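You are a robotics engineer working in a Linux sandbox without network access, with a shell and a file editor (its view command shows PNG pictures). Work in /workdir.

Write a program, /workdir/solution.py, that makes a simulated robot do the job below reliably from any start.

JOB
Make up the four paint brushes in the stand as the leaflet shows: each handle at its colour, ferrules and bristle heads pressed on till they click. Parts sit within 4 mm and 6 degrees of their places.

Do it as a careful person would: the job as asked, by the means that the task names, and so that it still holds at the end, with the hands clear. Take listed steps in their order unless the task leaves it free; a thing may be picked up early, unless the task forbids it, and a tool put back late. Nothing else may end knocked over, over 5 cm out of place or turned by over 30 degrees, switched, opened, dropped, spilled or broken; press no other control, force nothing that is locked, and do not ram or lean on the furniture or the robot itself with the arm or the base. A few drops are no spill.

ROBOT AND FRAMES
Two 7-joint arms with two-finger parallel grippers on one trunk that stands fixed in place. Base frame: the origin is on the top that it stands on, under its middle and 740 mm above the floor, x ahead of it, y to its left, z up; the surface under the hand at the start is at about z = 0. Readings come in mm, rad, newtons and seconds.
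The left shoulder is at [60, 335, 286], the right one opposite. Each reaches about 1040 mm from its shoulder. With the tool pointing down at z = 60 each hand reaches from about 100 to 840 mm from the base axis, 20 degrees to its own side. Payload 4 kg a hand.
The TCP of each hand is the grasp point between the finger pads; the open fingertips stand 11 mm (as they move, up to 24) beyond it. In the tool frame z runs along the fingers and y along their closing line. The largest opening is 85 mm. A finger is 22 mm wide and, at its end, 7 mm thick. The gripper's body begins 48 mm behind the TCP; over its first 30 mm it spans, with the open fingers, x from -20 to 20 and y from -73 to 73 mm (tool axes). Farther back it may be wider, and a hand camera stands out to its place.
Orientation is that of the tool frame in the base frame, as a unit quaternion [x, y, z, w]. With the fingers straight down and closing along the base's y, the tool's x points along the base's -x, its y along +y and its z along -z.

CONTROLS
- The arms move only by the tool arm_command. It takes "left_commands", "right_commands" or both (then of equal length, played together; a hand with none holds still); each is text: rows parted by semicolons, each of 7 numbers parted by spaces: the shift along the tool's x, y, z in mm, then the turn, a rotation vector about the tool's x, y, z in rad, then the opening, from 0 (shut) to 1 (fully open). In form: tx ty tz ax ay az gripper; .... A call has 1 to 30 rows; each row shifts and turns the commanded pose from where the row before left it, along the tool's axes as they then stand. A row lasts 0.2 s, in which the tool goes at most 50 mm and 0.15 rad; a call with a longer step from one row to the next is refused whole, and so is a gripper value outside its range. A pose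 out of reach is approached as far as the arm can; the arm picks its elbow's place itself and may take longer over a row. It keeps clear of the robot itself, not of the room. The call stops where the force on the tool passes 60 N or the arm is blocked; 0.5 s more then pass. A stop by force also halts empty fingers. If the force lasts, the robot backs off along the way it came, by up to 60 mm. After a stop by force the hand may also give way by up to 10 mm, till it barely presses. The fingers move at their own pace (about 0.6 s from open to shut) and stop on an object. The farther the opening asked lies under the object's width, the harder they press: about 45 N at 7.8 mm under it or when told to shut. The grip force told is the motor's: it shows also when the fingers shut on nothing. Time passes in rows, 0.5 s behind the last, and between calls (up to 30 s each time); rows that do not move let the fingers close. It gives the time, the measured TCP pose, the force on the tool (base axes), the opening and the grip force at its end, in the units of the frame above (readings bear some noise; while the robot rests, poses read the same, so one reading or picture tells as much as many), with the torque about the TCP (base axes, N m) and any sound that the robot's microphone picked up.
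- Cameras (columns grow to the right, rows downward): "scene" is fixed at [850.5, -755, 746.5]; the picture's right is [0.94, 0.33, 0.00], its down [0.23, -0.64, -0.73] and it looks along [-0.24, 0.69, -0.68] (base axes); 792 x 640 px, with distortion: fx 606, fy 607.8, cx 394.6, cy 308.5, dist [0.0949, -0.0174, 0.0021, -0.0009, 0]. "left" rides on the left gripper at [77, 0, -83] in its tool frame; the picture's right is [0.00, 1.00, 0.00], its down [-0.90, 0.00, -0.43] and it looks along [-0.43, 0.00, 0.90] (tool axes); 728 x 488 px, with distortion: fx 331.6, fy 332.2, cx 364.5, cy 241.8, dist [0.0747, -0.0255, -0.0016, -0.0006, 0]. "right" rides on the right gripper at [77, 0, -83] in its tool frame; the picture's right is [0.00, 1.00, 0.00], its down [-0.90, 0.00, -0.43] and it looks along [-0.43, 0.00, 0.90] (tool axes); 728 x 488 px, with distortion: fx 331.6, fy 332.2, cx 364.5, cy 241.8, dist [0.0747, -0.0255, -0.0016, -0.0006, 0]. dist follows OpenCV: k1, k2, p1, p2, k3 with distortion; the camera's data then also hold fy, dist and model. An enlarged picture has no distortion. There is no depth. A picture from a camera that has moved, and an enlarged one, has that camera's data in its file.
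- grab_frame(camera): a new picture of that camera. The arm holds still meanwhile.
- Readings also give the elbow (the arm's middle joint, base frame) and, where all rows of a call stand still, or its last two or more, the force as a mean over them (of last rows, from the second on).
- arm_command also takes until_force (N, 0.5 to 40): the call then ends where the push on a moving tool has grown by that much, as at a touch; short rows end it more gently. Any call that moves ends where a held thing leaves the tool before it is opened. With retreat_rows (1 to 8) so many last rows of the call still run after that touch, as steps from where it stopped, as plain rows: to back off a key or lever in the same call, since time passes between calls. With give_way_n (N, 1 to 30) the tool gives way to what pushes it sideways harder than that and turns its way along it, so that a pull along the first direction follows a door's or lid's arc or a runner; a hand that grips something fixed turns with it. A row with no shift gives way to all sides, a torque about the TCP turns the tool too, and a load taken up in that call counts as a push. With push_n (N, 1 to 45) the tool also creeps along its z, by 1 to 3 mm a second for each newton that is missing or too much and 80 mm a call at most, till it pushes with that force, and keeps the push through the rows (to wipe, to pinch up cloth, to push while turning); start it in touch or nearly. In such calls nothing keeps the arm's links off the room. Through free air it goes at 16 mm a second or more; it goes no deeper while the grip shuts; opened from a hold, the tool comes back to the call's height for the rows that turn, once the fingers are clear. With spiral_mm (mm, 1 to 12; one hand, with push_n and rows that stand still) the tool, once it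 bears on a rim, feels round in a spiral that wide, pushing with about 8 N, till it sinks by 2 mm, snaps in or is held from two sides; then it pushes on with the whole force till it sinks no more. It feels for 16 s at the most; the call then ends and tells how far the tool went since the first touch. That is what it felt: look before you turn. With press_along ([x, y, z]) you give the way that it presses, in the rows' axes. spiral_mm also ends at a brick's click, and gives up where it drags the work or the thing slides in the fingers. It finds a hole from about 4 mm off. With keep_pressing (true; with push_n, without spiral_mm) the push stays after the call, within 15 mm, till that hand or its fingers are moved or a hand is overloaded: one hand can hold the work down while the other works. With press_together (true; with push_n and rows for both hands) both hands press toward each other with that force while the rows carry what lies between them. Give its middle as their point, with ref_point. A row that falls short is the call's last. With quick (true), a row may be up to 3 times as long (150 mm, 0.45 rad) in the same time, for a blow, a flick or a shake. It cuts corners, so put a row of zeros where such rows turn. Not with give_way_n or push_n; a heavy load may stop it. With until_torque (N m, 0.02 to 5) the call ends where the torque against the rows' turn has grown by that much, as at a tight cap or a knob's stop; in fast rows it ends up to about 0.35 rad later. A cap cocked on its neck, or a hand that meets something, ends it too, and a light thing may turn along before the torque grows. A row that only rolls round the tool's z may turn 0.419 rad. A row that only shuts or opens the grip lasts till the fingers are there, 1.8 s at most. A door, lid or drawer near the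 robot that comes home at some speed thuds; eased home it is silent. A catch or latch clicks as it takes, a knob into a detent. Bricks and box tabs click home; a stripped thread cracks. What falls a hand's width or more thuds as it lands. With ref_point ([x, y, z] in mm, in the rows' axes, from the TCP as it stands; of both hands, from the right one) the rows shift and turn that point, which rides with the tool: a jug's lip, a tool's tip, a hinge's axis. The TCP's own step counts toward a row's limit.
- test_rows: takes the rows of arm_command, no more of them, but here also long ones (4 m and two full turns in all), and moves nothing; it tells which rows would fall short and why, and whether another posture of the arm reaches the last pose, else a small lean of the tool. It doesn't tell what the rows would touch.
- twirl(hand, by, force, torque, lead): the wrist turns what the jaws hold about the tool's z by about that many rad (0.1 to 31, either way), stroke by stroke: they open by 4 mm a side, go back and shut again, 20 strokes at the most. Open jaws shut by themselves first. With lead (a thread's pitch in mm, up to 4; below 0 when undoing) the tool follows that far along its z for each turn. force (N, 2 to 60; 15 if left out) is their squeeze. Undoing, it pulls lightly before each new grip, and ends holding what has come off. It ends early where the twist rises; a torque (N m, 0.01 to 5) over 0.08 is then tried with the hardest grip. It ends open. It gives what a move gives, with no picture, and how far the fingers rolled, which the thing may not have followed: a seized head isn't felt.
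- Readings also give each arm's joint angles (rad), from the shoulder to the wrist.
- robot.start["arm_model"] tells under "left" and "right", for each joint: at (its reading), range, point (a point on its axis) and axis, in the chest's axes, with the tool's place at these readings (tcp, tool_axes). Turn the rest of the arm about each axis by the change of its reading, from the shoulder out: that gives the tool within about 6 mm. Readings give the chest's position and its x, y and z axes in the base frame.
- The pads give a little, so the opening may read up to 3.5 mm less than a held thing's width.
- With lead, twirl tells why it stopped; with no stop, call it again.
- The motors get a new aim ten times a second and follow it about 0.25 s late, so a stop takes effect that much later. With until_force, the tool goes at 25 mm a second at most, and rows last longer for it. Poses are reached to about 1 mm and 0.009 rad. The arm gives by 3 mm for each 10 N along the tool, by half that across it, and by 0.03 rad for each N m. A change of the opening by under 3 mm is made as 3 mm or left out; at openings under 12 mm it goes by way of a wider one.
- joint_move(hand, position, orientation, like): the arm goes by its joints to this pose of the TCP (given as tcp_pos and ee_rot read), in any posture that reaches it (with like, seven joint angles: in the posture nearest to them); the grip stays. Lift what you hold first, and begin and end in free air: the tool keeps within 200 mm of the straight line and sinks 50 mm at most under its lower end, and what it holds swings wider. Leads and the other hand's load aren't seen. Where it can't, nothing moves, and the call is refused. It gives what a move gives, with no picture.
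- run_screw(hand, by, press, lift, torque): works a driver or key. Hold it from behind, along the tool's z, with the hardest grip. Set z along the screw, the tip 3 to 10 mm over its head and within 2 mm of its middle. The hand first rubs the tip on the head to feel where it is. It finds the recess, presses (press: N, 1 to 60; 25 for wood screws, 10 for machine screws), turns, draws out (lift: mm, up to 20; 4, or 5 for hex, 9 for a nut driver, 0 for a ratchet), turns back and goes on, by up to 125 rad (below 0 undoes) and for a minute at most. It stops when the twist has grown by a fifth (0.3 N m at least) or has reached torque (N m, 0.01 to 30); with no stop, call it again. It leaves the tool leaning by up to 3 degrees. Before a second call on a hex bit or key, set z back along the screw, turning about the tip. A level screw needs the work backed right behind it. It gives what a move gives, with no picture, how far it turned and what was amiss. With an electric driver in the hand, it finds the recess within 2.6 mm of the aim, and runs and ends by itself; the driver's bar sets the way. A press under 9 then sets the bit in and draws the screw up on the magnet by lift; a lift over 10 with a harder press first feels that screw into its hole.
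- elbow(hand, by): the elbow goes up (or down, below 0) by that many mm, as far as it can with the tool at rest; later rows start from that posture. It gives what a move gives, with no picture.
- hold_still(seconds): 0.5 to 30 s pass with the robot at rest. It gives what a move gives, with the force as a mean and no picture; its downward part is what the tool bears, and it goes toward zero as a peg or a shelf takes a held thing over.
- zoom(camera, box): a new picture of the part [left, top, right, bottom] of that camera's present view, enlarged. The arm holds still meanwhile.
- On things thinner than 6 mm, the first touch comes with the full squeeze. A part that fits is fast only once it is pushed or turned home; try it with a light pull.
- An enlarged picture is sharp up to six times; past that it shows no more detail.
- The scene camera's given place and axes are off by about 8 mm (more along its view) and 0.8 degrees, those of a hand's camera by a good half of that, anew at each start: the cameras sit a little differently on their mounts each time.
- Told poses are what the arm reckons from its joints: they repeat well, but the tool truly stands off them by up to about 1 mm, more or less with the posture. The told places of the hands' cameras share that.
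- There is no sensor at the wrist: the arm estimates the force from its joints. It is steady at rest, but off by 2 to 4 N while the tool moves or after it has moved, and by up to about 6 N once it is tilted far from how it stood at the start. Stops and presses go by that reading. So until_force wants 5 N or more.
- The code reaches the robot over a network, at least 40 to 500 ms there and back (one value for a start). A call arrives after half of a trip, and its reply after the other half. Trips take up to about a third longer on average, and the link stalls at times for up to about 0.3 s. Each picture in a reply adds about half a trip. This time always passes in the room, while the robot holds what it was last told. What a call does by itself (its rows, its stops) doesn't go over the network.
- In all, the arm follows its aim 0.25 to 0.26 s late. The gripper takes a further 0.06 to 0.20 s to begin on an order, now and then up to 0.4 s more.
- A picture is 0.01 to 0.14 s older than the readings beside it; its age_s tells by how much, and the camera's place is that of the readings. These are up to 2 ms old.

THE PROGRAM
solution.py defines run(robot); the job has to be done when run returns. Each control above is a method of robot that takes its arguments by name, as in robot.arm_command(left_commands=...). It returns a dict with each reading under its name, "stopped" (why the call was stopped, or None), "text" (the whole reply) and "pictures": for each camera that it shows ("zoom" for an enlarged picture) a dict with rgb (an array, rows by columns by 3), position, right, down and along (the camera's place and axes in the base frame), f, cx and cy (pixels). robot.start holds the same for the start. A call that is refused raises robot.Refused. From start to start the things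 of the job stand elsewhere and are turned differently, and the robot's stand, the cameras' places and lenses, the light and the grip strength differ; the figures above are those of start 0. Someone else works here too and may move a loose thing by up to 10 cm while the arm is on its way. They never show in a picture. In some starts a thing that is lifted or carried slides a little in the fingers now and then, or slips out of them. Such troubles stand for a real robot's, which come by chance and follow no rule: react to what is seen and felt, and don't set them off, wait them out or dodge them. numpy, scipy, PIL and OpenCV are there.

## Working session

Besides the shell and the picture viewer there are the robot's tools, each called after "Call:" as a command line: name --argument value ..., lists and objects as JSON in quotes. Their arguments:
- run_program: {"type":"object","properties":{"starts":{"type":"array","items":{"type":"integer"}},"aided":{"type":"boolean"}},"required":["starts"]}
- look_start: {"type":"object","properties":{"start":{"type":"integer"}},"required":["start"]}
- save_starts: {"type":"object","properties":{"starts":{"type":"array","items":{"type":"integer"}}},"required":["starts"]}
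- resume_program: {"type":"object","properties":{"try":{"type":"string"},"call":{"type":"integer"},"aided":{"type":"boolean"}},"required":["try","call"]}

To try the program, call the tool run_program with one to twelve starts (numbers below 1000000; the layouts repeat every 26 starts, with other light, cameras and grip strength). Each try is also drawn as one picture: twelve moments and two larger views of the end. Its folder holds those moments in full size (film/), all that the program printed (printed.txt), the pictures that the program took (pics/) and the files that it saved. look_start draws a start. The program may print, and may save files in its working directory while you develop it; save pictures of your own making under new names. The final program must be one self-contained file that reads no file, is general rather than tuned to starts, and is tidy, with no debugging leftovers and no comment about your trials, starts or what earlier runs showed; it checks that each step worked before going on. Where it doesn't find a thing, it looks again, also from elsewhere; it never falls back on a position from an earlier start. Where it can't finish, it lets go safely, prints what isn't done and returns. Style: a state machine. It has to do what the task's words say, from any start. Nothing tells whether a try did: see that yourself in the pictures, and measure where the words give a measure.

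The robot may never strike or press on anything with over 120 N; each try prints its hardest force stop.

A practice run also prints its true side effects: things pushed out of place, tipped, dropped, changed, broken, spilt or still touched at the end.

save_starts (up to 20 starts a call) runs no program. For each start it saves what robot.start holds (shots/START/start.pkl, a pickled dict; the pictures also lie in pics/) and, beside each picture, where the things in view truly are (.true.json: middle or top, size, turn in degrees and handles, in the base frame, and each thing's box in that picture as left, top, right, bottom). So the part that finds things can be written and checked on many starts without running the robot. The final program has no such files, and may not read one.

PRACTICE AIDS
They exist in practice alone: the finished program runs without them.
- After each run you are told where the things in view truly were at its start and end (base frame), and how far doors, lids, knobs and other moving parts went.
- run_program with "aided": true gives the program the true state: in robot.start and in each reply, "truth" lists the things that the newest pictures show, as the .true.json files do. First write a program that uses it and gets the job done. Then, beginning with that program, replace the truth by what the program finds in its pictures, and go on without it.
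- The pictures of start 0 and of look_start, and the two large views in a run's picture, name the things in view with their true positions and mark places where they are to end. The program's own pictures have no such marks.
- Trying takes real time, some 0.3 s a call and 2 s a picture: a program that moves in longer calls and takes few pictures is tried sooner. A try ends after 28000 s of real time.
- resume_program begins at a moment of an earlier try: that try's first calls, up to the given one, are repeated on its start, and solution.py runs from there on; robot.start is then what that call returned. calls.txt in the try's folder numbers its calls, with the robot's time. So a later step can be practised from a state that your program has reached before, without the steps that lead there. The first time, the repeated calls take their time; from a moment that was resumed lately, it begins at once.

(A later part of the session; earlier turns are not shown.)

Call:
run_program --starts '[102,103,104,105,106,107,108,109,110,111,112,113]'

```text
start 102: the program ran to its end; ended at 1055 s after 557 calls; force stops 0; side effects: none; picture: runs/060_start102/film.png
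truly, at the start (base frame, mm): blue brush handle middle [482.0, -375.0, 17.0], turned 90.0 degrees; orange brush handle middle [482.0, -270.0, 17.0], turned 90.0 degrees; yellow brush handle middle [482.0, 240.0, 17.0], turned 90.0 degrees; red brush handle middle [482.0, 330.0, 17.0], turned 90.0 degrees; double tin ferrule middle [663.0, -381.0, 18.0], turned 70.0 degrees; twin bristle head middle [676.0, 73.0, 15.0], turned 4.0 degrees; twin bristle head middle [572.0, 116.0, 15.0], turned -52.0 degrees; wide tin ferrule middle [631.0, -293.0, 18.0], turned -86.0 degrees; wide bristle head middle [633.0, 176.0, 44.0], turned 90.0 degrees; medium tin ferrule middle [645.0, -197.0, 18.0], turned 89.0 degrees; medium bristle head middle [633.0, 262.0, 44.0], turned 90.0 degrees; narrow tin ferrule middle [673.0, -131.0, 18.0], turned -53.0 degrees; narrow bristle head middle [633.0, 329.0, 44.0], turned 90.0 degrees; brush stand middle [483.0, -15.0, 40.0], turned 90.0 degrees; brush job board middle [533.0, -15.0, 9.0], turned 90.0 degrees; brush leaflet middle [201.0, 38.0, 133.0], turned 88.0 degrees
truly, at the end (base frame, mm): blue brush handle middle [483.0, -140.0, 102.0], turned -90.0 degrees; orange brush handle middle [483.0, -40.0, 102.0], turned -90.0 degrees; yellow brush handle middle [483.0, 45.0, 102.0], turned -90.0 degrees; red brush handle middle [483.0, 113.0, 102.0], turned -90.0 degrees; double tin ferrule middle [483.0, -140.0, 185.0], turned 90.0 degrees; twin bristle head middle [483.0, -121.0, 218.0], turned 90.0 degrees; twin bristle head middle [483.0, -160.0, 218.0], turned 90.0 degrees; wide tin ferrule middle [483.0, -40.0, 185.0], turned 90.0 degrees; wide bristle head middle [483.0, -40.0, 218.0], turned 90.0 degrees; medium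 tin ferrule middle [483.0, 45.0, 185.0], turned 90.0 degrees; medium bristle head middle [483.0, 45.0, 218.0], turned -90.0 degrees; narrow tin ferrule middle [483.0, 113.0, 185.0], turned 90.0 degrees; narrow bristle head middle [483.0, 113.0, 218.0], turned -90.0 degrees; brush leaflet middle [201.0, 38.0, 133.0], turned 88.0 degrees
PICK: the left hand shut to 0 mm on the red handle, not 27
All four brushes are made up.

start 103: the program ran to its end; ended at 988 s after 565 calls; force stops 0; side effects: none; picture: runs/060_start103/film.png
truly, at the start (base frame, mm): blue brush handle middle [676.0, -278.0, 17.0], turned 135.0 degrees; orange brush handle middle [602.0, -204.0, 17.0], turned 135.0 degrees; yellow brush handle middle [241.0, 157.0, 17.0], turned 135.0 degrees; red brush handle middle [178.0, 220.0, 17.0], turned 135.0 degrees; double tin ferrule middle [867.0, -202.0, 16.0], turned -33.0 degrees; twin bristle head middle [509.0, 165.0, 15.0], turned -140.0 degrees; twin bristle head middle [425.0, 137.0, 15.0], turned 44.0 degrees; wide tin ferrule middle [717.0, -66.0, 18.0], turned -37.0 degrees; wide bristle head middle [394.0, 218.0, 44.0], turned 135.0 degrees; medium tin ferrule middle [639.0, -26.0, 26.0], turned 135.0 degrees; medium bristle head middle [333.0, 279.0, 44.0], turned 135.0 degrees; narrow tin ferrule middle [585.0, -56.0, 18.0], turned 163.0 degrees; narrow bristle head middle [285.0, 327.0, 44.0], turned 135.0 degrees; brush leaflet middle [251.0, -215.0, 133.0], turned 136.0 degrees; brush stand middle [423.0, -23.0, 40.0], turned 135.0 degrees; brush job board middle [458.0, 13.0, 9.0], turned 135.0 degrees
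truly, at the end (base frame, mm): blue brush handle middle [511.0, -111.0, 102.0], turned -45.0 degrees; orange brush handle middle [440.0, -41.0, 102.0], turned -45.0 degrees; yellow brush handle middle [381.0, 20.0, 102.0], turned -46.0 degrees; red brush handle middle [332.0, 68.0, 102.0], turned -46.0 degrees; double tin ferrule middle [512.0, -111.0, 185.0], turned 135.0 degrees; twin bristle head middle [498.0, -98.0, 218.0], turned -45.0 degrees; twin bristle head middle [526.0, -125.0, 217.0], turned 135.0 degrees; wide tin ferrule middle [440.0, -41.0, 185.0], turned 135.0 degrees; wide bristle head middle [440.0, -41.0, 218.0], turned 135.0 degrees; medium tin ferrule middle [381.0, 20.0, 185.0], turned 135.0 degrees; medium bristle head middle [381.0, 20.0, 218.0], turned 135.0 degrees; narrow tin ferrule middle [332.0, 68.0, 185.0], turned 134.0 degrees; narrow bristle head middle [332.0, 68.0, 218.0], turned 135.0 degrees; brush leaflet middle [251.0, -215.0, 133.0], turned 136.0 degrees
All four brushes are made up.

start 104: the program ran to its end; ended at 962 s after 576 calls; force stops 0; side effects: none; picture: runs/060_start104/film.png
truly, at the start (base frame, mm): blue brush handle middle [482.0, -375.0, 17.0], turned 90.0 degrees; orange brush handle middle [482.0, -270.0, 17.0], turned 90.0 degrees; yellow brush handle middle [481.0, 240.0, 17.0], turned 90.0 degrees; red brush handle middle [481.0, 330.0, 17.0], turned 90.0 degrees; double tin ferrule middle [680.0, -425.0, 18.0], turned 9.0 degrees; twin bristle head middle [633.0, 30.0, 44.0], turned 90.0 degrees; twin bristle head middle [703.0, 48.0, 14.0], turned 103.0 degrees; wide tin ferrule middle [648.0, -223.0, 18.0], turned 157.0 degrees; wide bristle head middle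 [633.0, 176.0, 44.0], turned 90.0 degrees; medium tin ferrule middle [573.0, -183.0, 18.0], turned 140.0 degrees; medium bristle head middle [633.0, 262.0, 44.0], turned 90.0 degrees; narrow tin ferrule middle [613.0, -41.0, 18.0], turned 174.0 degrees; narrow bristle head middle [633.0, 330.0, 44.0], turned 90.0 degrees; brush stand middle [483.0, -15.0, 40.0], turned 90.0 degrees; brush job board middle [533.0, -15.0, 9.0], turned 90.0 degrees; brush leaflet middle [200.0, -47.0, 133.0], turned 82.0 degrees
truly, at the end (base frame, mm): blue brush handle middle [483.0, -140.0, 102.0], turned -90.0 degrees; orange brush handle middle [483.0, -40.0, 102.0], turned -90.0 degrees; yellow brush handle middle [483.0, 45.0, 102.0], turned -90.0 degrees; red brush handle middle [483.0, 113.0, 102.0], turned -90.0 degrees; double tin ferrule middle [483.0, -140.0, 185.0], turned 90.0 degrees; twin bristle head middle [483.0, -120.0, 218.0], turned 90.0 degrees; twin bristle head middle [483.0, -159.0, 217.0], turned 90.0 degrees; wide tin ferrule middle [483.0, -40.0, 185.0], turned 90.0 degrees; wide bristle head middle [483.0, -40.0, 218.0], turned -90.0 degrees; medium tin ferrule middle [483.0, 45.0, 185.0], turned 90.0 degrees; medium bristle head middle [483.0, 45.0, 218.0], turned -90.0 degrees; narrow tin ferrule middle [483.0, 113.0, 185.0], turned 91.0 degrees; narrow bristle head middle [483.0, 113.0, 218.0], turned 91.0 degrees
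ALIGN: the medium head slipped out of the left hand
All four brushes are made up.

start 105: the program ran to its end; ended at 948 s after 561 calls; force stops 0; side effects: none; picture: runs/060_start105/film.png
truly, at the start (base frame, mm): blue brush handle middle [532.0, -325.0, 17.0], turned 90.0 degrees; orange brush handle middle [532.0, -220.0, 17.0], turned 90.0 degrees; yellow brush handle middle [532.0, 290.0, 17.0], turned 90.0 degrees; red brush handle middle [532.0, 380.0, 17.0], turned 90.0 degrees; double tin ferrule middle [693.0, -365.0, 18.0], turned 10.0 degrees; twin bristle head middle [729.0, 93.0, 15.0], turned 164.0 degrees; twin bristle head middle [624.0, 208.0, 15.0], turned -120.0 degrees; wide tin ferrule middle [662.0, -195.0, 18.0], turned -119.0 degrees; wide bristle head middle [683.0, 226.0, 44.0], turned 90.0 degrees; medium tin ferrule middle [683.0, -120.0, 26.0], turned 90.0 degrees; medium bristle head middle [683.0, 312.0, 44.0], turned 90.0 degrees; narrow tin ferrule middle [762.0, 16.0, 13.0], turned -8.0 degrees; narrow bristle head middle [683.0, 379.0, 44.0], turned 90.0 degrees; brush leaflet middle [244.0, -22.0, 133.0], turned 74.0 degrees; brush stand middle [533.0, 35.0, 40.0], turned 90.0 degrees; brush job board middle [583.0, 35.0, 9.0], turned 90.0 degrees
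truly, at the end (base frame, mm): blue brush handle middle [533.0, -90.0, 102.0], turned -90.0 degrees; orange brush handle middle [533.0, 10.0, 102.0], turned -90.0 degrees; yellow brush handle middle [533.0, 95.0, 102.0], turned -90.0 degrees; red brush handle middle [533.0, 163.0, 102.0], turned -90.0 degrees; double tin ferrule middle [533.0, -90.0, 185.0], turned 90.0 degrees; twin bristle head middle [533.0, -109.0, 218.0], turned 90.0 degrees; twin bristle head middle [533.0, -70.0, 218.0], turned 90.0 degrees; wide tin ferrule middle [533.0, 10.0, 185.0], turned 90.0 degrees; wide bristle head middle [533.0, 10.0, 218.0], turned 90.0 degrees; medium tin ferrule middle [533.0, 95.0, 185.0], turned 90.0 degrees; medium bristle head middle [533.0, 95.0, 218.0], turned -90.0 degrees; narrow tin ferrule middle [533.0, 163.0, 185.0], turned 90.0 degrees; narrow bristle head middle [533.0, 163.0, 218.0], turned 90.0 degrees
All four brushes are made up.

start 106: the program ran to its end; ended at 979 s after 569 calls; force stops 0; side effects: none; picture: runs/060_start106/film.png
truly, at the start (base frame, mm): blue brush handle middle [676.0, -278.0, 17.0], turned 135.0 degrees; orange brush handle middle [602.0, -204.0, 17.0], turned 135.0 degrees; yellow brush handle middle [241.0, 157.0, 17.0], turned 135.0 degrees; red brush handle middle [178.0, 220.0, 17.0], turned 135.0 degrees; double tin ferrule middle [843.0, -150.0, 18.0], turned -64.0 degrees; twin bristle head middle [497.0, 115.0, 44.0], turned 135.0 degrees; twin bristle head middle [363.0, 143.0, 15.0], turned -143.0 degrees; wide tin ferrule middle [664.0, -80.0, 18.0], turned -150.0 degrees; wide bristle head middle [394.0, 218.0, 44.0], turned 135.0 degrees; medium tin ferrule middle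 [596.0, -62.0, 18.0], turned 89.0 degrees; medium bristle head middle [333.0, 279.0, 44.0], turned 135.0 degrees; narrow tin ferrule middle [653.0, 47.0, 18.0], turned 157.0 degrees; narrow bristle head middle [285.0, 327.0, 44.0], turned 135.0 degrees; brush stand middle [423.0, -23.0, 40.0], turned 135.0 degrees; brush leaflet middle [278.0, -220.0, 133.0], turned 133.0 degrees; brush job board middle [458.0, 13.0, 9.0], turned 135.0 degrees
truly, at the end (base frame, mm): blue brush handle middle [511.0, -111.0, 102.0], turned -45.0 degrees; orange brush handle middle [440.0, -40.0, 102.0], turned -45.0 degrees; yellow brush handle middle [381.0, 20.0, 102.0], turned -45.0 degrees; red brush handle middle [332.0, 68.0, 102.0], turned -45.0 degrees; double tin ferrule middle [511.0, -111.0, 185.0], turned 135.0 degrees; twin bristle head middle [497.0, -98.0, 219.0], turned 135.0 degrees; twin bristle head middle [525.0, -125.0, 218.0], turned 135.0 degrees; wide tin ferrule middle [440.0, -40.0, 185.0], turned 135.0 degrees; wide bristle head middle [440.0, -40.0, 218.0], turned 135.0 degrees; medium tin ferrule middle [381.0, 20.0, 185.0], turned 135.0 degrees; medium bristle head middle [381.0, 20.0, 218.0], turned 135.0 degrees; narrow tin ferrule middle [332.0, 68.0, 185.0], turned 135.0 degrees; narrow bristle head middle [332.0, 68.0, 218.0], turned 135.0 degrees; brush leaflet middle [278.0, -220.0, 133.0], turned 133.0 degrees; brush stand middle [423.0, -23.0, 40.0], turned 135.0 degrees
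All four brushes are made up.

start 107: the program ran to its end; ended at 1042 s after 575 calls; force stops 0; side effects: none; picture: runs/060_start107/film.png
truly, at the start (base frame, mm): blue brush handle middle [482.0, -375.0, 17.0], turned 90.0 degrees; orange brush handle middle [482.0, -270.0, 17.0], turned 90.0 degrees; yellow brush handle middle [481.0, 240.0, 17.0], turned 90.0 degrees; red brush handle middle [481.0, 330.0, 17.0], turned 90.0 degrees; double tin ferrule middle [622.0, -424.0, 18.0], turned 73.0 degrees; twin bristle head middle [692.0, 44.0, 15.0], turned 16.0 degrees; twin bristle head middle [702.0, 128.0, 14.0], turned -38.0 degrees; wide tin ferrule middle [614.0, -251.0, 18.0], turned 167.0 degrees; wide bristle head middle [633.0, 176.0, 44.0], turned 90.0 degrees; medium tin ferrule middle [597.0, -146.0, 18.0], turned -85.0 degrees; medium bristle head middle [633.0, 262.0, 44.0], turned 90.0 degrees; narrow tin ferrule middle [678.0, -104.0, 18.0], turned -2.0 degrees; narrow bristle head middle [633.0, 330.0, 44.0], turned 90.0 degrees; brush stand middle [483.0, -15.0, 40.0], turned 90.0 degrees; brush job board middle [533.0, -15.0, 9.0], turned 90.0 degrees; brush leaflet middle [192.0, 21.0, 133.0], turned 89.0 degrees
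truly, at the end (base frame, mm): blue brush handle middle [483.0, -140.0, 102.0], turned -90.0 degrees; orange brush handle middle [483.0, -39.0, 102.0], turned -90.0 degrees; yellow brush handle middle [483.0, 45.0, 102.0], turned -90.0 degrees; red brush handle middle [483.0, 113.0, 102.0], turned -90.0 degrees; double tin ferrule middle [483.0, -140.0, 185.0], turned 90.0 degrees; twin bristle head middle [483.0, -121.0, 218.0], turned 90.0 degrees; twin bristle head middle [483.0, -159.0, 218.0], turned -90.0 degrees; wide tin ferrule middle [483.0, -39.0, 185.0], turned 90.0 degrees; wide bristle head middle [483.0, -39.0, 218.0], turned 90.0 degrees; medium tin ferrule middle [483.0, 45.0, 185.0], turned 90.0 degrees; medium bristle head middle [483.0, 45.0, 218.0], turned 90.0 degrees; narrow tin ferrule middle [483.0, 113.0, 185.0], turned 90.0 degrees; narrow bristle head middle [483.0, 113.0, 218.0], turned 90.0 degrees; brush leaflet middle [192.0, 21.0, 133.0], turned 89.0 degrees
HAND_OVER: the orange handle slipped out of the right hand
All four brushes are made up.

start 108: the program ran to its end; ended at 969 s after 547 calls; force stops 0; side effects: none; picture: runs/060_start108/film.png
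truly, at the start (base frame, mm): blue brush handle middle [217.0, -181.0, 17.0], turned 45.0 degrees; orange brush handle middle [291.0, -107.0, 17.0], turned 45.0 degrees; yellow brush handle middle [652.0, 253.0, 17.0], turned 45.0 degrees; red brush handle middle [715.0, 317.0, 17.0], turned 45.0 degrees; double tin ferrule middle [343.0, -340.0, 18.0], turned -32.0 degrees; twin bristle head middle [632.0, -45.0, 15.0], turned 106.0 degrees; twin bristle head middle [697.0, 19.0, 15.0], turned -18.0 degrees; wide tin ferrule middle [402.0, -211.0, 26.0], turned 45.0 degrees; wide bristle head middle [713.0, 101.0, 44.0], turned 45.0 degrees; medium tin ferrule middle [453.0, -79.0, 18.0], turned -109.0 degrees; medium bristle head middle [774.0, 162.0, 44.0], turned 45.0 degrees; narrow tin ferrule middle [561.0, -96.0, 18.0], turned -67.0 degrees; narrow bristle head middle [822.0, 209.0, 44.0], turned 45.0 degrees; brush leaflet middle [381.0, 342.0, 133.0], turned 43.0 degrees; brush stand middle [472.0, 72.0, 40.0], turned 45.0 degrees; brush job board middle [508.0, 37.0, 9.0], turned 45.0 degrees
truly, at the end (base frame, mm): blue brush handle middle [384.0, -16.0, 102.0], turned -135.0 degrees; orange brush handle middle [455.0, 54.0, 102.0], turned -135.0 degrees; yellow brush handle middle [515.0, 115.0, 102.0], turned -135.0 degrees; red brush handle middle [563.0, 162.0, 102.0], turned -135.0 degrees; double tin ferrule middle [384.0, -16.0, 185.0], turned 45.0 degrees; twin bristle head middle [370.0, -30.0, 218.0], turned 45.0 degrees; twin bristle head middle [397.0, -3.0, 218.0], turned 45.0 degrees; wide tin ferrule middle [455.0, 54.0, 185.0], turned 45.0 degrees; wide bristle head middle [455.0, 54.0, 218.0], turned 45.0 degrees; medium tin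 ferrule middle [515.0, 115.0, 185.0], turned 45.0 degrees; medium bristle head middle [515.0, 115.0, 218.0], turned -135.0 degrees; narrow tin ferrule middle [563.0, 162.0, 185.0], turned 45.0 degrees; narrow bristle head middle [563.0, 162.0, 218.0], turned 45.0 degrees; brush leaflet middle [381.0, 342.0, 133.0], turned 43.0 degrees; brush stand middle [473.0, 72.0, 40.0], turned 45.0 degrees
All four brushes are made up.

start 109: the program ran to its end; ended at 1296 s after 628 calls; force stops 0; side effects: none; picture: runs/060_start109/film.png
truly, at the start (base frame, mm): blue brush handle middle [482.0, -375.0, 17.0], turned 90.0 degrees; orange brush handle middle [482.0, -270.0, 17.0], turned 90.0 degrees; yellow brush handle middle [481.0, 240.0, 17.0], turned 90.0 degrees; red brush handle middle [481.0, 330.0, 17.0], turned 90.0 degrees; double tin ferrule middle [640.0, -419.0, 18.0], turned 119.0 degrees; twin bristle head middle [689.0, 49.0, 15.0], turned 138.0 degrees; twin bristle head middle [584.0, 161.0, 15.0], turned -7.0 degrees; wide tin ferrule middle [639.0, -238.0, 18.0], turned 15.0 degrees; wide bristle head middle [633.0, 176.0, 44.0], turned 90.0 degrees; medium tin ferrule middle [694.0, -138.0, 18.0], turned 132.0 degrees; medium bristle head middle [633.0, 262.0, 44.0], turned 90.0 degrees; narrow tin ferrule middle [654.0, -44.0, 18.0], turned 107.0 degrees; narrow bristle head middle [633.0, 330.0, 44.0], turned 90.0 degrees; brush stand middle [483.0, -15.0, 40.0], turned 90.0 degrees; brush job board middle [533.0, -15.0, 9.0], turned 90.0 degrees; brush leaflet middle [218.0, 24.0, 133.0], turned 94.0 degrees
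truly, at the end (base frame, mm): blue brush handle middle [483.0, -140.0, 102.0], turned -90.0 degrees; orange brush handle middle [483.0, -40.0, 102.0], turned -90.0 degrees; yellow brush handle middle [483.0, 45.0, 102.0], turned -90.0 degrees; red brush handle middle [483.0, 113.0, 102.0], turned 90.0 degrees; double tin ferrule middle [483.0, -140.0, 185.0], turned 90.0 degrees; twin bristle head middle [483.0, -121.0, 218.0], turned 90.0 degrees; twin bristle head middle [483.0, -159.0, 218.0], turned 90.0 degrees; wide tin ferrule middle [483.0, -40.0, 185.0], turned 90.0 degrees; wide bristle head middle [483.0, -40.0, 218.0], turned -90.0 degrees; medium tin ferrule middle [483.0, 45.0, 185.0], turned 90.0 degrees; medium bristle head middle [483.0, 44.0, 218.0], turned -90.0 degrees; narrow tin ferrule middle [483.0, 113.0, 185.0], turned 90.0 degrees; narrow bristle head middle [483.0, 113.0, 218.0], turned 90.0 degrees; brush leaflet middle [218.0, 24.0, 133.0], turned 94.0 degrees
HAND_OVER: the red handle slipped out of the left hand
PICK: the right hand shut to 0 mm on the wide ferrule, not 66
ALIGN: the medium head slipped out of the left hand
All four brushes are made up.

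start 110: the program ran to its end; ended at 935 s after 545 calls; force stops 0; side effects: none; picture: runs/060_start110/film.png
truly, at the start (base frame, mm): blue brush handle middle [712.0, -243.0, 17.0], turned 135.0 degrees; orange brush handle middle [637.0, -169.0, 17.0], turned 135.0 degrees; yellow brush handle middle [277.0, 192.0, 17.0], turned 135.0 degrees; red brush handle middle [213.0, 256.0, 17.0], turned 135.0 degrees; double tin ferrule middle [840.0, -76.0, 18.0], turned 52.0 degrees; twin bristle head middle [533.0, 150.0, 44.0], turned 135.0 degrees; twin bristle head middle [480.0, 270.0, 15.0], turned 24.0 degrees; wide tin ferrule middle [769.0, -45.0, 18.0], turned 22.0 degrees; wide bristle head middle [429.0, 254.0, 44.0], turned 135.0 degrees; medium tin ferrule middle [744.0, 38.0, 16.0], turned 137.0 degrees; medium bristle head middle [368.0, 315.0, 44.0], turned 135.0 degrees; narrow tin ferrule middle [668.0, 74.0, 18.0], turned 45.0 degrees; narrow bristle head middle [321.0, 362.0, 44.0], turned 135.0 degrees; brush leaflet middle [308.0, -234.0, 133.0], turned 139.0 degrees; brush stand middle [458.0, 13.0, 40.0], turned 135.0 degrees; brush job board middle [494.0, 48.0, 9.0], turned 135.0 degrees
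truly, at the end (base frame, mm): blue brush handle middle [546.0, -76.0, 102.0], turned -45.0 degrees; orange brush handle middle [476.0, -5.0, 102.0], turned -45.0 degrees; yellow brush handle middle [415.0, 55.0, 102.0], turned -45.0 degrees; red brush handle middle [367.0, 103.0, 102.0], turned -45.0 degrees; double tin ferrule middle [547.0, -76.0, 185.0], turned 135.0 degrees; twin bristle head middle [533.0, -62.0, 218.0], turned 135.0 degrees; twin bristle head middle [561.0, -90.0, 217.0], turned 135.0 degrees; wide tin ferrule middle [476.0, -5.0, 185.0], turned 135.0 degrees; wide bristle head middle [476.0, -5.0, 218.0], turned 136.0 degrees; medium tin ferrule middle [415.0, 55.0, 185.0], turned 135.0 degrees; medium bristle head middle [415.0, 55.0, 218.0], turned 135.0 degrees; narrow tin ferrule middle [367.0, 103.0, 185.0], turned 135.0 degrees; narrow bristle head middle [368.0, 103.0, 218.0], turned 135.0 degrees; brush leaflet middle [308.0, -234.0, 133.0], turned 139.0 degrees
All four brushes are made up.

start 111: the program ran to its end; ended at 1030 s after 628 calls; force stops 0; side effects: none; picture: runs/060_start111/film.png
truly, at the start (base frame, mm): blue brush handle middle [217.0, -181.0, 17.0], turned 45.0 degrees; orange brush handle middle [291.0, -107.0, 17.0], turned 45.0 degrees; yellow brush handle middle [652.0, 253.0, 17.0], turned 45.0 degrees; red brush handle middle [715.0, 317.0, 17.0], turned 45.0 degrees; double tin ferrule middle [373.0, -289.0, 18.0], turned -75.0 degrees; twin bristle head middle [610.0, -2.0, 44.0], turned 45.0 degrees; twin bristle head middle [694.0, -3.0, 15.0], turned 121.0 degrees; wide tin ferrule middle [413.0, -195.0, 18.0], turned 110.0 degrees; wide bristle head middle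 [713.0, 101.0, 44.0], turned 45.0 degrees; medium tin ferrule middle [449.0, -127.0, 18.0], turned 22.0 degrees; medium bristle head middle [774.0, 162.0, 44.0], turned 45.0 degrees; narrow tin ferrule middle [578.0, -93.0, 18.0], turned -135.0 degrees; narrow bristle head middle [822.0, 210.0, 44.0], turned 45.0 degrees; brush leaflet middle [243.0, 232.0, 133.0], turned 54.0 degrees; brush stand middle [472.0, 72.0, 40.0], turned 45.0 degrees; brush job board middle [508.0, 37.0, 9.0], turned 45.0 degrees
truly, at the end (base frame, mm): blue brush handle middle [384.0, -16.0, 102.0], turned -135.0 degrees; orange brush handle middle [455.0, 54.0, 102.0], turned -135.0 degrees; yellow brush handle middle [515.0, 115.0, 102.0], turned -135.0 degrees; red brush handle middle [563.0, 163.0, 102.0], turned -135.0 degrees; double tin ferrule middle [384.0, -16.0, 185.0], turned 45.0 degrees; twin bristle head middle [398.0, -2.0, 218.0], turned 45.0 degrees; twin bristle head middle [371.0, -30.0, 218.0], turned 45.0 degrees; wide tin ferrule middle [455.0, 54.0, 185.0], turned -135.0 degrees; wide bristle head middle [455.0, 54.0, 218.0], turned 45.0 degrees; medium tin ferrule middle [515.0, 115.0, 185.0], turned -135.0 degrees; medium bristle head middle [515.0, 115.0, 218.0], turned 45.0 degrees; narrow tin ferrule middle [563.0, 163.0, 185.0], turned -135.0 degrees; narrow bristle head middle [563.0, 163.0, 218.0], turned 45.0 degrees; brush leaflet middle [243.0, 232.0, 133.0], turned 54.0 degrees; brush stand middle [473.0, 72.0, 40.0], turned 45.0 degrees
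ALIGN: the narrow ferrule slipped out of the left hand
PICK: the narrow ferrule slipped out of the left hand
HAND_OVER: the first twin head slipped out of the right hand
All four brushes are made up.

start 112: the program ran to its end; ended at 1194 s after 575 calls; force stops 0; side effects: none; picture: runs/060_start112/film.png
truly, at the start (base frame, mm): blue brush handle middle [217.0, -181.0, 17.0], turned 45.0 degrees; orange brush handle middle [291.0, -107.0, 17.0], turned 45.0 degrees; yellow brush handle middle [652.0, 253.0, 17.0], turned 45.0 degrees; red brush handle middle [715.0, 317.0, 17.0], turned 45.0 degrees; double tin ferrule middle [319.0, -340.0, 18.0], turned 17.0 degrees; twin bristle head middle [677.0, -44.0, 13.0], turned -147.0 degrees; twin bristle head middle [717.0, 0.0, 13.0], turned 109.0 degrees; wide tin ferrule middle [381.0, -206.0, 18.0], turned 47.0 degrees; wide bristle head middle [713.0, 101.0, 44.0], turned 45.0 degrees; medium tin ferrule middle [477.0, -193.0, 18.0], turned 62.0 degrees; medium bristle head middle [774.0, 162.0, 44.0], turned 45.0 degrees; narrow tin ferrule middle [570.0, -122.0, 18.0], turned -37.0 degrees; narrow bristle head middle [822.0, 209.0, 44.0], turned 45.0 degrees; brush leaflet middle [280.0, 224.0, 133.0], turned 45.0 degrees; brush stand middle [472.0, 72.0, 40.0], turned 45.0 degrees; brush job board middle [508.0, 37.0, 9.0], turned 45.0 degrees
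truly, at the end (base frame, mm): blue brush handle middle [384.0, -16.0, 102.0], turned -135.0 degrees; orange brush handle middle [454.0, 54.0, 102.0], turned -135.0 degrees; yellow brush handle middle [515.0, 114.0, 102.0], turned -135.0 degrees; red brush handle middle [563.0, 162.0, 102.0], turned -135.0 degrees; double tin ferrule middle [384.0, -16.0, 185.0], turned 45.0 degrees; twin bristle head middle [371.0, -30.0, 218.0], turned 45.0 degrees; twin bristle head middle [398.0, -2.0, 218.0], turned 45.0 degrees; wide tin ferrule middle [454.0, 54.0, 185.0], turned -135.0 degrees; wide bristle head middle [454.0, 54.0, 218.0], turned 45.0 degrees; medium tin ferrule middle [515.0, 114.0, 185.0], turned 45.0 degrees; medium bristle head middle [515.0, 114.0, 218.0], turned -135.0 degrees; narrow tin ferrule middle [563.0, 162.0, 185.0], turned 45.0 degrees; narrow bristle head middle [563.0, 162.0, 218.0], turned 45.0 degrees; brush leaflet middle [280.0, 224.0, 133.0], turned 45.0 degrees; brush stand middle [473.0, 72.0, 40.0], turned 45.0 degrees
All four brushes are made up.

start 113: the program ran to its end; ended at 1234 s after 654 calls; force stops 0; side effects: none; picture: runs/060_start113/film.png
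truly, at the start (base frame, mm): blue brush handle middle [217.0, -181.0, 17.0], turned 45.0 degrees; orange brush handle middle [291.0, -107.0, 17.0], turned 45.0 degrees; yellow brush handle middle [652.0, 253.0, 17.0], turned 45.0 degrees; red brush handle middle [715.0, 317.0, 17.0], turned 45.0 degrees; double tin ferrule middle [336.0, -349.0, 18.0], turned -10.0 degrees; twin bristle head middle [626.0, -39.0, 44.0], turned 66.0 degrees; twin bristle head middle [667.0, -5.0, 15.0], turned -54.0 degrees; wide tin ferrule middle [407.0, -197.0, 18.0], turned 35.0 degrees; wide bristle head middle [713.0, 101.0, 44.0], turned 45.0 degrees; medium tin ferrule middle [513.0, -173.0, 18.0], turned 100.0 degrees; medium bristle head middle [774.0, 162.0, 44.0], turned 45.0 degrees; narrow tin ferrule middle [552.0, -86.0, 18.0], turned 36.0 degrees; narrow bristle head middle [822.0, 209.0, 44.0], turned 45.0 degrees; brush leaflet middle [344.0, 298.0, 133.0], turned 39.0 degrees; brush stand middle [472.0, 72.0, 40.0], turned 45.0 degrees; brush job board middle [508.0, 37.0, 9.0], turned 45.0 degrees
truly, at the end (base frame, mm): blue brush handle middle [384.0, -16.0, 102.0], turned -135.0 degrees; orange brush handle middle [455.0, 54.0, 102.0], turned -135.0 degrees; yellow brush handle middle [515.0, 114.0, 102.0], turned -134.0 degrees; red brush handle middle [563.0, 162.0, 102.0], turned -135.0 degrees; double tin ferrule middle [384.0, -16.0, 185.0], turned 45.0 degrees; twin bristle head middle [370.0, -30.0, 218.0], turned 45.0 degrees; twin bristle head middle [398.0, -3.0, 218.0], turned -135.0 degrees; wide tin ferrule middle [455.0, 54.0, 185.0], turned -135.0 degrees; wide bristle head middle [455.0, 54.0, 218.0], turned 45.0 degrees; medium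 tin ferrule middle [515.0, 114.0, 185.0], turned 45.0 degrees; medium bristle head middle [515.0, 114.0, 218.0], turned -134.0 degrees; narrow tin ferrule middle [563.0, 162.0, 185.0], turned 45.0 degrees; narrow bristle head middle [563.0, 162.0, 218.0], turned 45.0 degrees; brush leaflet middle [344.0, 298.0, 133.0], turned 39.0 degrees; brush stand middle [473.0, 72.0, 40.0], turned 45.0 degrees
PICK: the blue handle slipped out of the left hand
ALIGN: the second twin head slipped out of the left hand
HAND_OVER: the second twin head slipped out of the right hand
All four brushes are made up.
```

View /workdir/runs/060_start109/film.png

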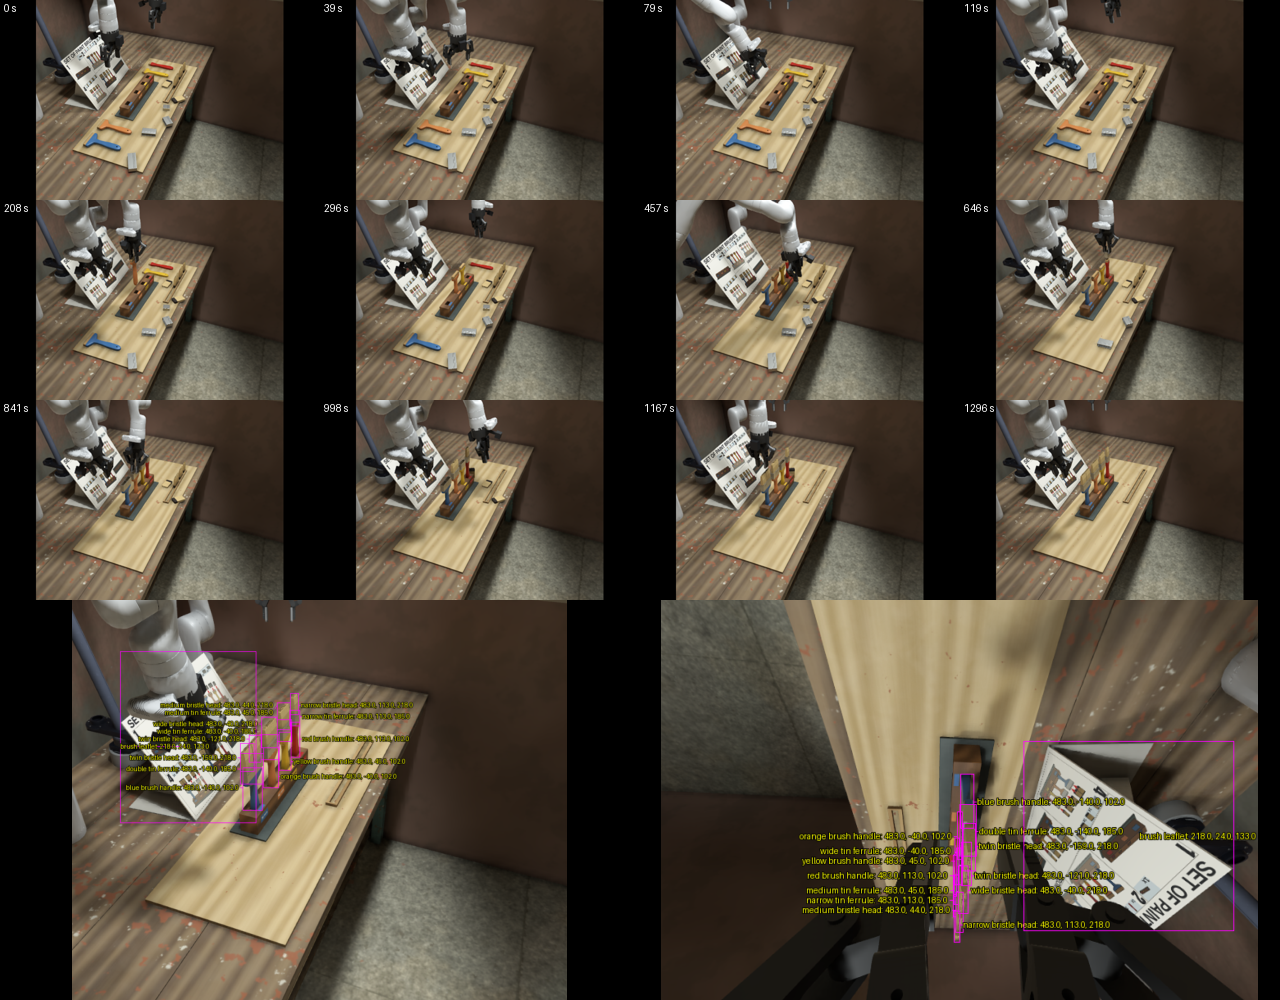

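```bash
cd /workdir && ls runs/060_start109 runs/060_start109/film && for s in $(seq 102 113); do echo -n "$s snaps: "; grep -c "snap" runs/060_start$s/calls.txt; done; sed -n 1,5p runs/060_start109/calls.txt | cut -c1-250; ls pics; ls start0/pics
```

```text
runs/060_start109:
calls.txt
film
film.png
pics
printed.txt
solution.py

runs/060_start109/film:
00_0s.png
01_39s.png
02_79s.png
03_119s.png
04_208s.png
05_296s.png
06_457s.png
07_646s.png
08_841s.png
09_998s.png
10_1167s.png
11_1296s.png
102 snaps: 0
103 snaps: 0
104 snaps: 0
105 snaps: 0
106 snaps: 0
107 snaps: 0
108 snaps: 0
109 snaps: 0
110 snaps: 0
111 snaps: 0
112 snaps: 0
113 snaps: 0
1 0.3 s zoom
2 4.6 s arm_command
3 8.2 s arm_command
4 11.7 s arm_command
5 14.5 s arm_command
000_left.json
000_left.png
000_right.json
000_right.png
000_scene.json
000_scene.png
```

```bash
cd /workdir && cat mont.py; for s in 102 109; do echo "== $s"; grep -n "hold_still" runs/060_start$s/calls.txt; done; grep -B9 -A4 "hold_still" runs/060_start102/calls.txt | tr '\n' ';'; echo; grep -B9 -A4 "hold_still" runs/060_start109/calls.txt | tr '\n' ';'; ls runs/060_start102/pics | grep png | sed -n 1,12p; ls runs/060_start102/pics | grep -c png
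```

```text
import sys,cv2,numpy as np
def mont(files,out,cols,w=None):
    ims=[cv2.imread(f) if isinstance(f,str) else f for f in files]
    if w: ims=[cv2.resize(i,(w,int(i.shape[0]*w/i.shape[1])),interpolation=cv2.INTER_AREA) for i in ims]
    H=max(i.shape[0] for i in ims);W=max(i.shape[1] for i in ims)
    rows=(len(ims)+cols-1)//cols
    M=np.zeros((rows*H,cols*W,3),np.uint8)
    for k,i in enumerate(ims):
        r,c=divmod(k,cols);M[r*H:r*H+i.shape[0],c*W:c*W+i.shape[1]]=i
    cv2.imwrite(out,M)
if __name__=='__main__':
    mont(sys.argv[4:],sys.argv[1],int(sys.argv[2]),int(sys.argv[3]))
== 102
142:142 280.4 s hold_still
== 109
146:146 315.0 s hold_still
147:147 316.3 s hold_still
231:231 472.7 s hold_still
449:449 926.7 s hold_still
450:450 928.1 s hold_still
133 265.4 s arm_command;134 268.2 s arm_command;135 271.0 s arm_command;136 272.5 s arm_command;137 272.8 s zoom;138 273.2 s zoom;139 275.1 s arm_command;140 277.2 s arm_command;141 279.1 s arm_command;142 280.4 s hold_still;143 281.7 s arm_command;144 283.6 s arm_command;145 283.9 s zoom;146 284.3 s zoom;
137 300.4 s arm_command;138 300.7 s zoom;139 301.2 s zoom;140 303.1 s arm_command;141 305.3 s arm_command;142 306.8 s arm_command;143 308.4 s arm_command;144 310.2 s arm_command;145 313.2 s arm_command;146 315.0 s hold_still;147 316.3 s hold_still;148 317.6 s arm_command;149 317.9 s zoom;150 318.4 s zoom;151 322.1 s arm_command;--;222 460.1 s arm_command;223 461.5 s elbow;224 462.9 s arm_command;225 463.2 s zoom;226 463.7 s zoom;227 466.1 s arm_command;228 468.3 s arm_command;229 469.5 s arm_command;230 471.4 s arm_command;231 472.7 s hold_still;232 474.5 s arm_command;233 476.3 s arm_command;234 476.7 s zoom;235 477.2 s zoom;--;440 910.8 s elbow;441 911.9 s arm_command;442 912.2 s zoom;443 912.7 s zoom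;444 914.5 s arm_command;445 917.7 s arm_command;446 919.2 s arm_command;447 920.8 s arm_command;448 924.9 s arm_command;449 926.7 s hold_still;450 928.1 s hold_still;451 929.3 s arm_command;452 929.6 s zoom;453 930.1 s zoom;454 946.7 s arm_command;000_left.png
000_right.png
000_scene.png
001_zoom.png
011_zoom.png
015_zoom.png
019_zoom.png
021_zoom.png
024_zoom.png
032_zoom.png
040_zoom.png
043_zoom.png
142
```

```bash
cd /workdir && python - <<'EOF'
import cv2,numpy as np
def f(p):
    i=cv2.imread(p);s=300/max(i.shape[:2]);i=cv2.resize(i,None,fx=s,fy=s,interpolation=cv2.INTER_AREA);M=np.zeros((300,300,3),np.uint8);M[:i.shape[0],:i.shape[1]]=i[:300,:300];return M
rows=[[f(f'runs/060_start{s}/pics/{n}_zoom.png') for n in ns] for s,ns in ((102,(137,138,145,146)),(109,(225,226,234,235)))]
cv2.imwrite('m1.png',np.vstack([np.hstack(r) for r in rows]))
EOF
```

```text
[ WARN:0@0.005] global loadsave.cpp:275 findDecoder imread_('runs/060_start102/pics/137_zoom.png'): can't open/read file: check file path/integrity
Traceback (most recent call last):
  File "<stdin>", line 4, in <module>
  File "<stdin>", line 3, in f
AttributeError: 'NoneType' object has no attribute 'shape'
```

View /workdir/m1.png

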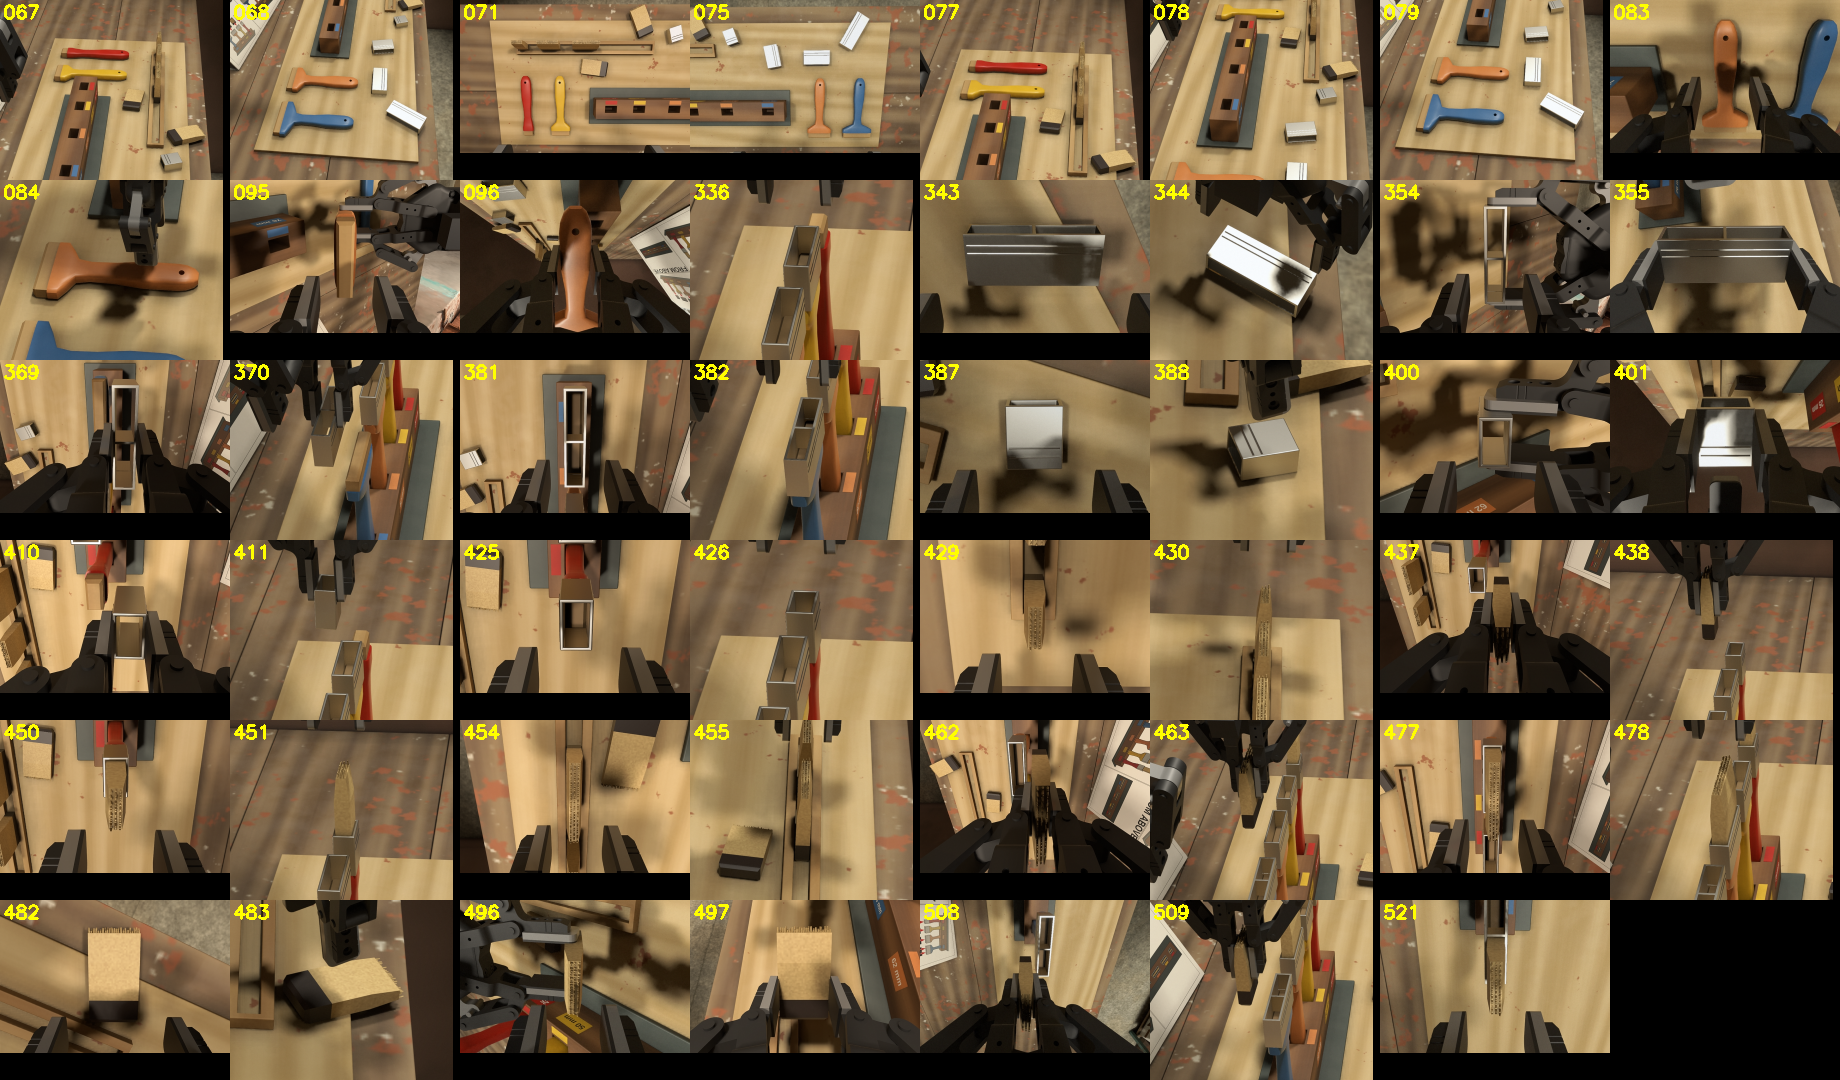

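```bash
cd /workdir && cat > dev/callpics.py <<'EOF'
import cv2,numpy as np,glob,sys
def pics(run):
    calls=[int(l.split()[0]) for l in open(f'/workdir/runs/{run}/calls.txt') if 'zoom' in l]
    files=sorted(glob.glob(f'/workdir/runs/{run}/pics/*_zoom.png'),key=lambda f:int(f.split('/')[-1].split('_')[0]))
    return dict(zip(calls,files))
def f(p,S=260):
    i=cv2.imread(p);s=S/max(i.shape[:2]);i=cv2.resize(i,None,fx=s,fy=s,interpolation=cv2.INTER_AREA)[:S,:S];M=np.zeros((S,S,3),np.uint8);M[:i.shape[0],:i.shape[1]]=i;return M
rows=[]
for a in sys.argv[1:]:
    run,ns=a.split(':');P=pics(run);rows.append([f(P[int(n)]) for n in ns.split(',')])
cv2.imwrite('/workdir/m2.png',np.vstack([np.hstack(r) for r in rows]))
EOF
rm -f m2.png; python dev/callpics.py 060_start102:137,138,145,146 060_start109:225,226,234,235 && echo ok
```

```text
ok
```

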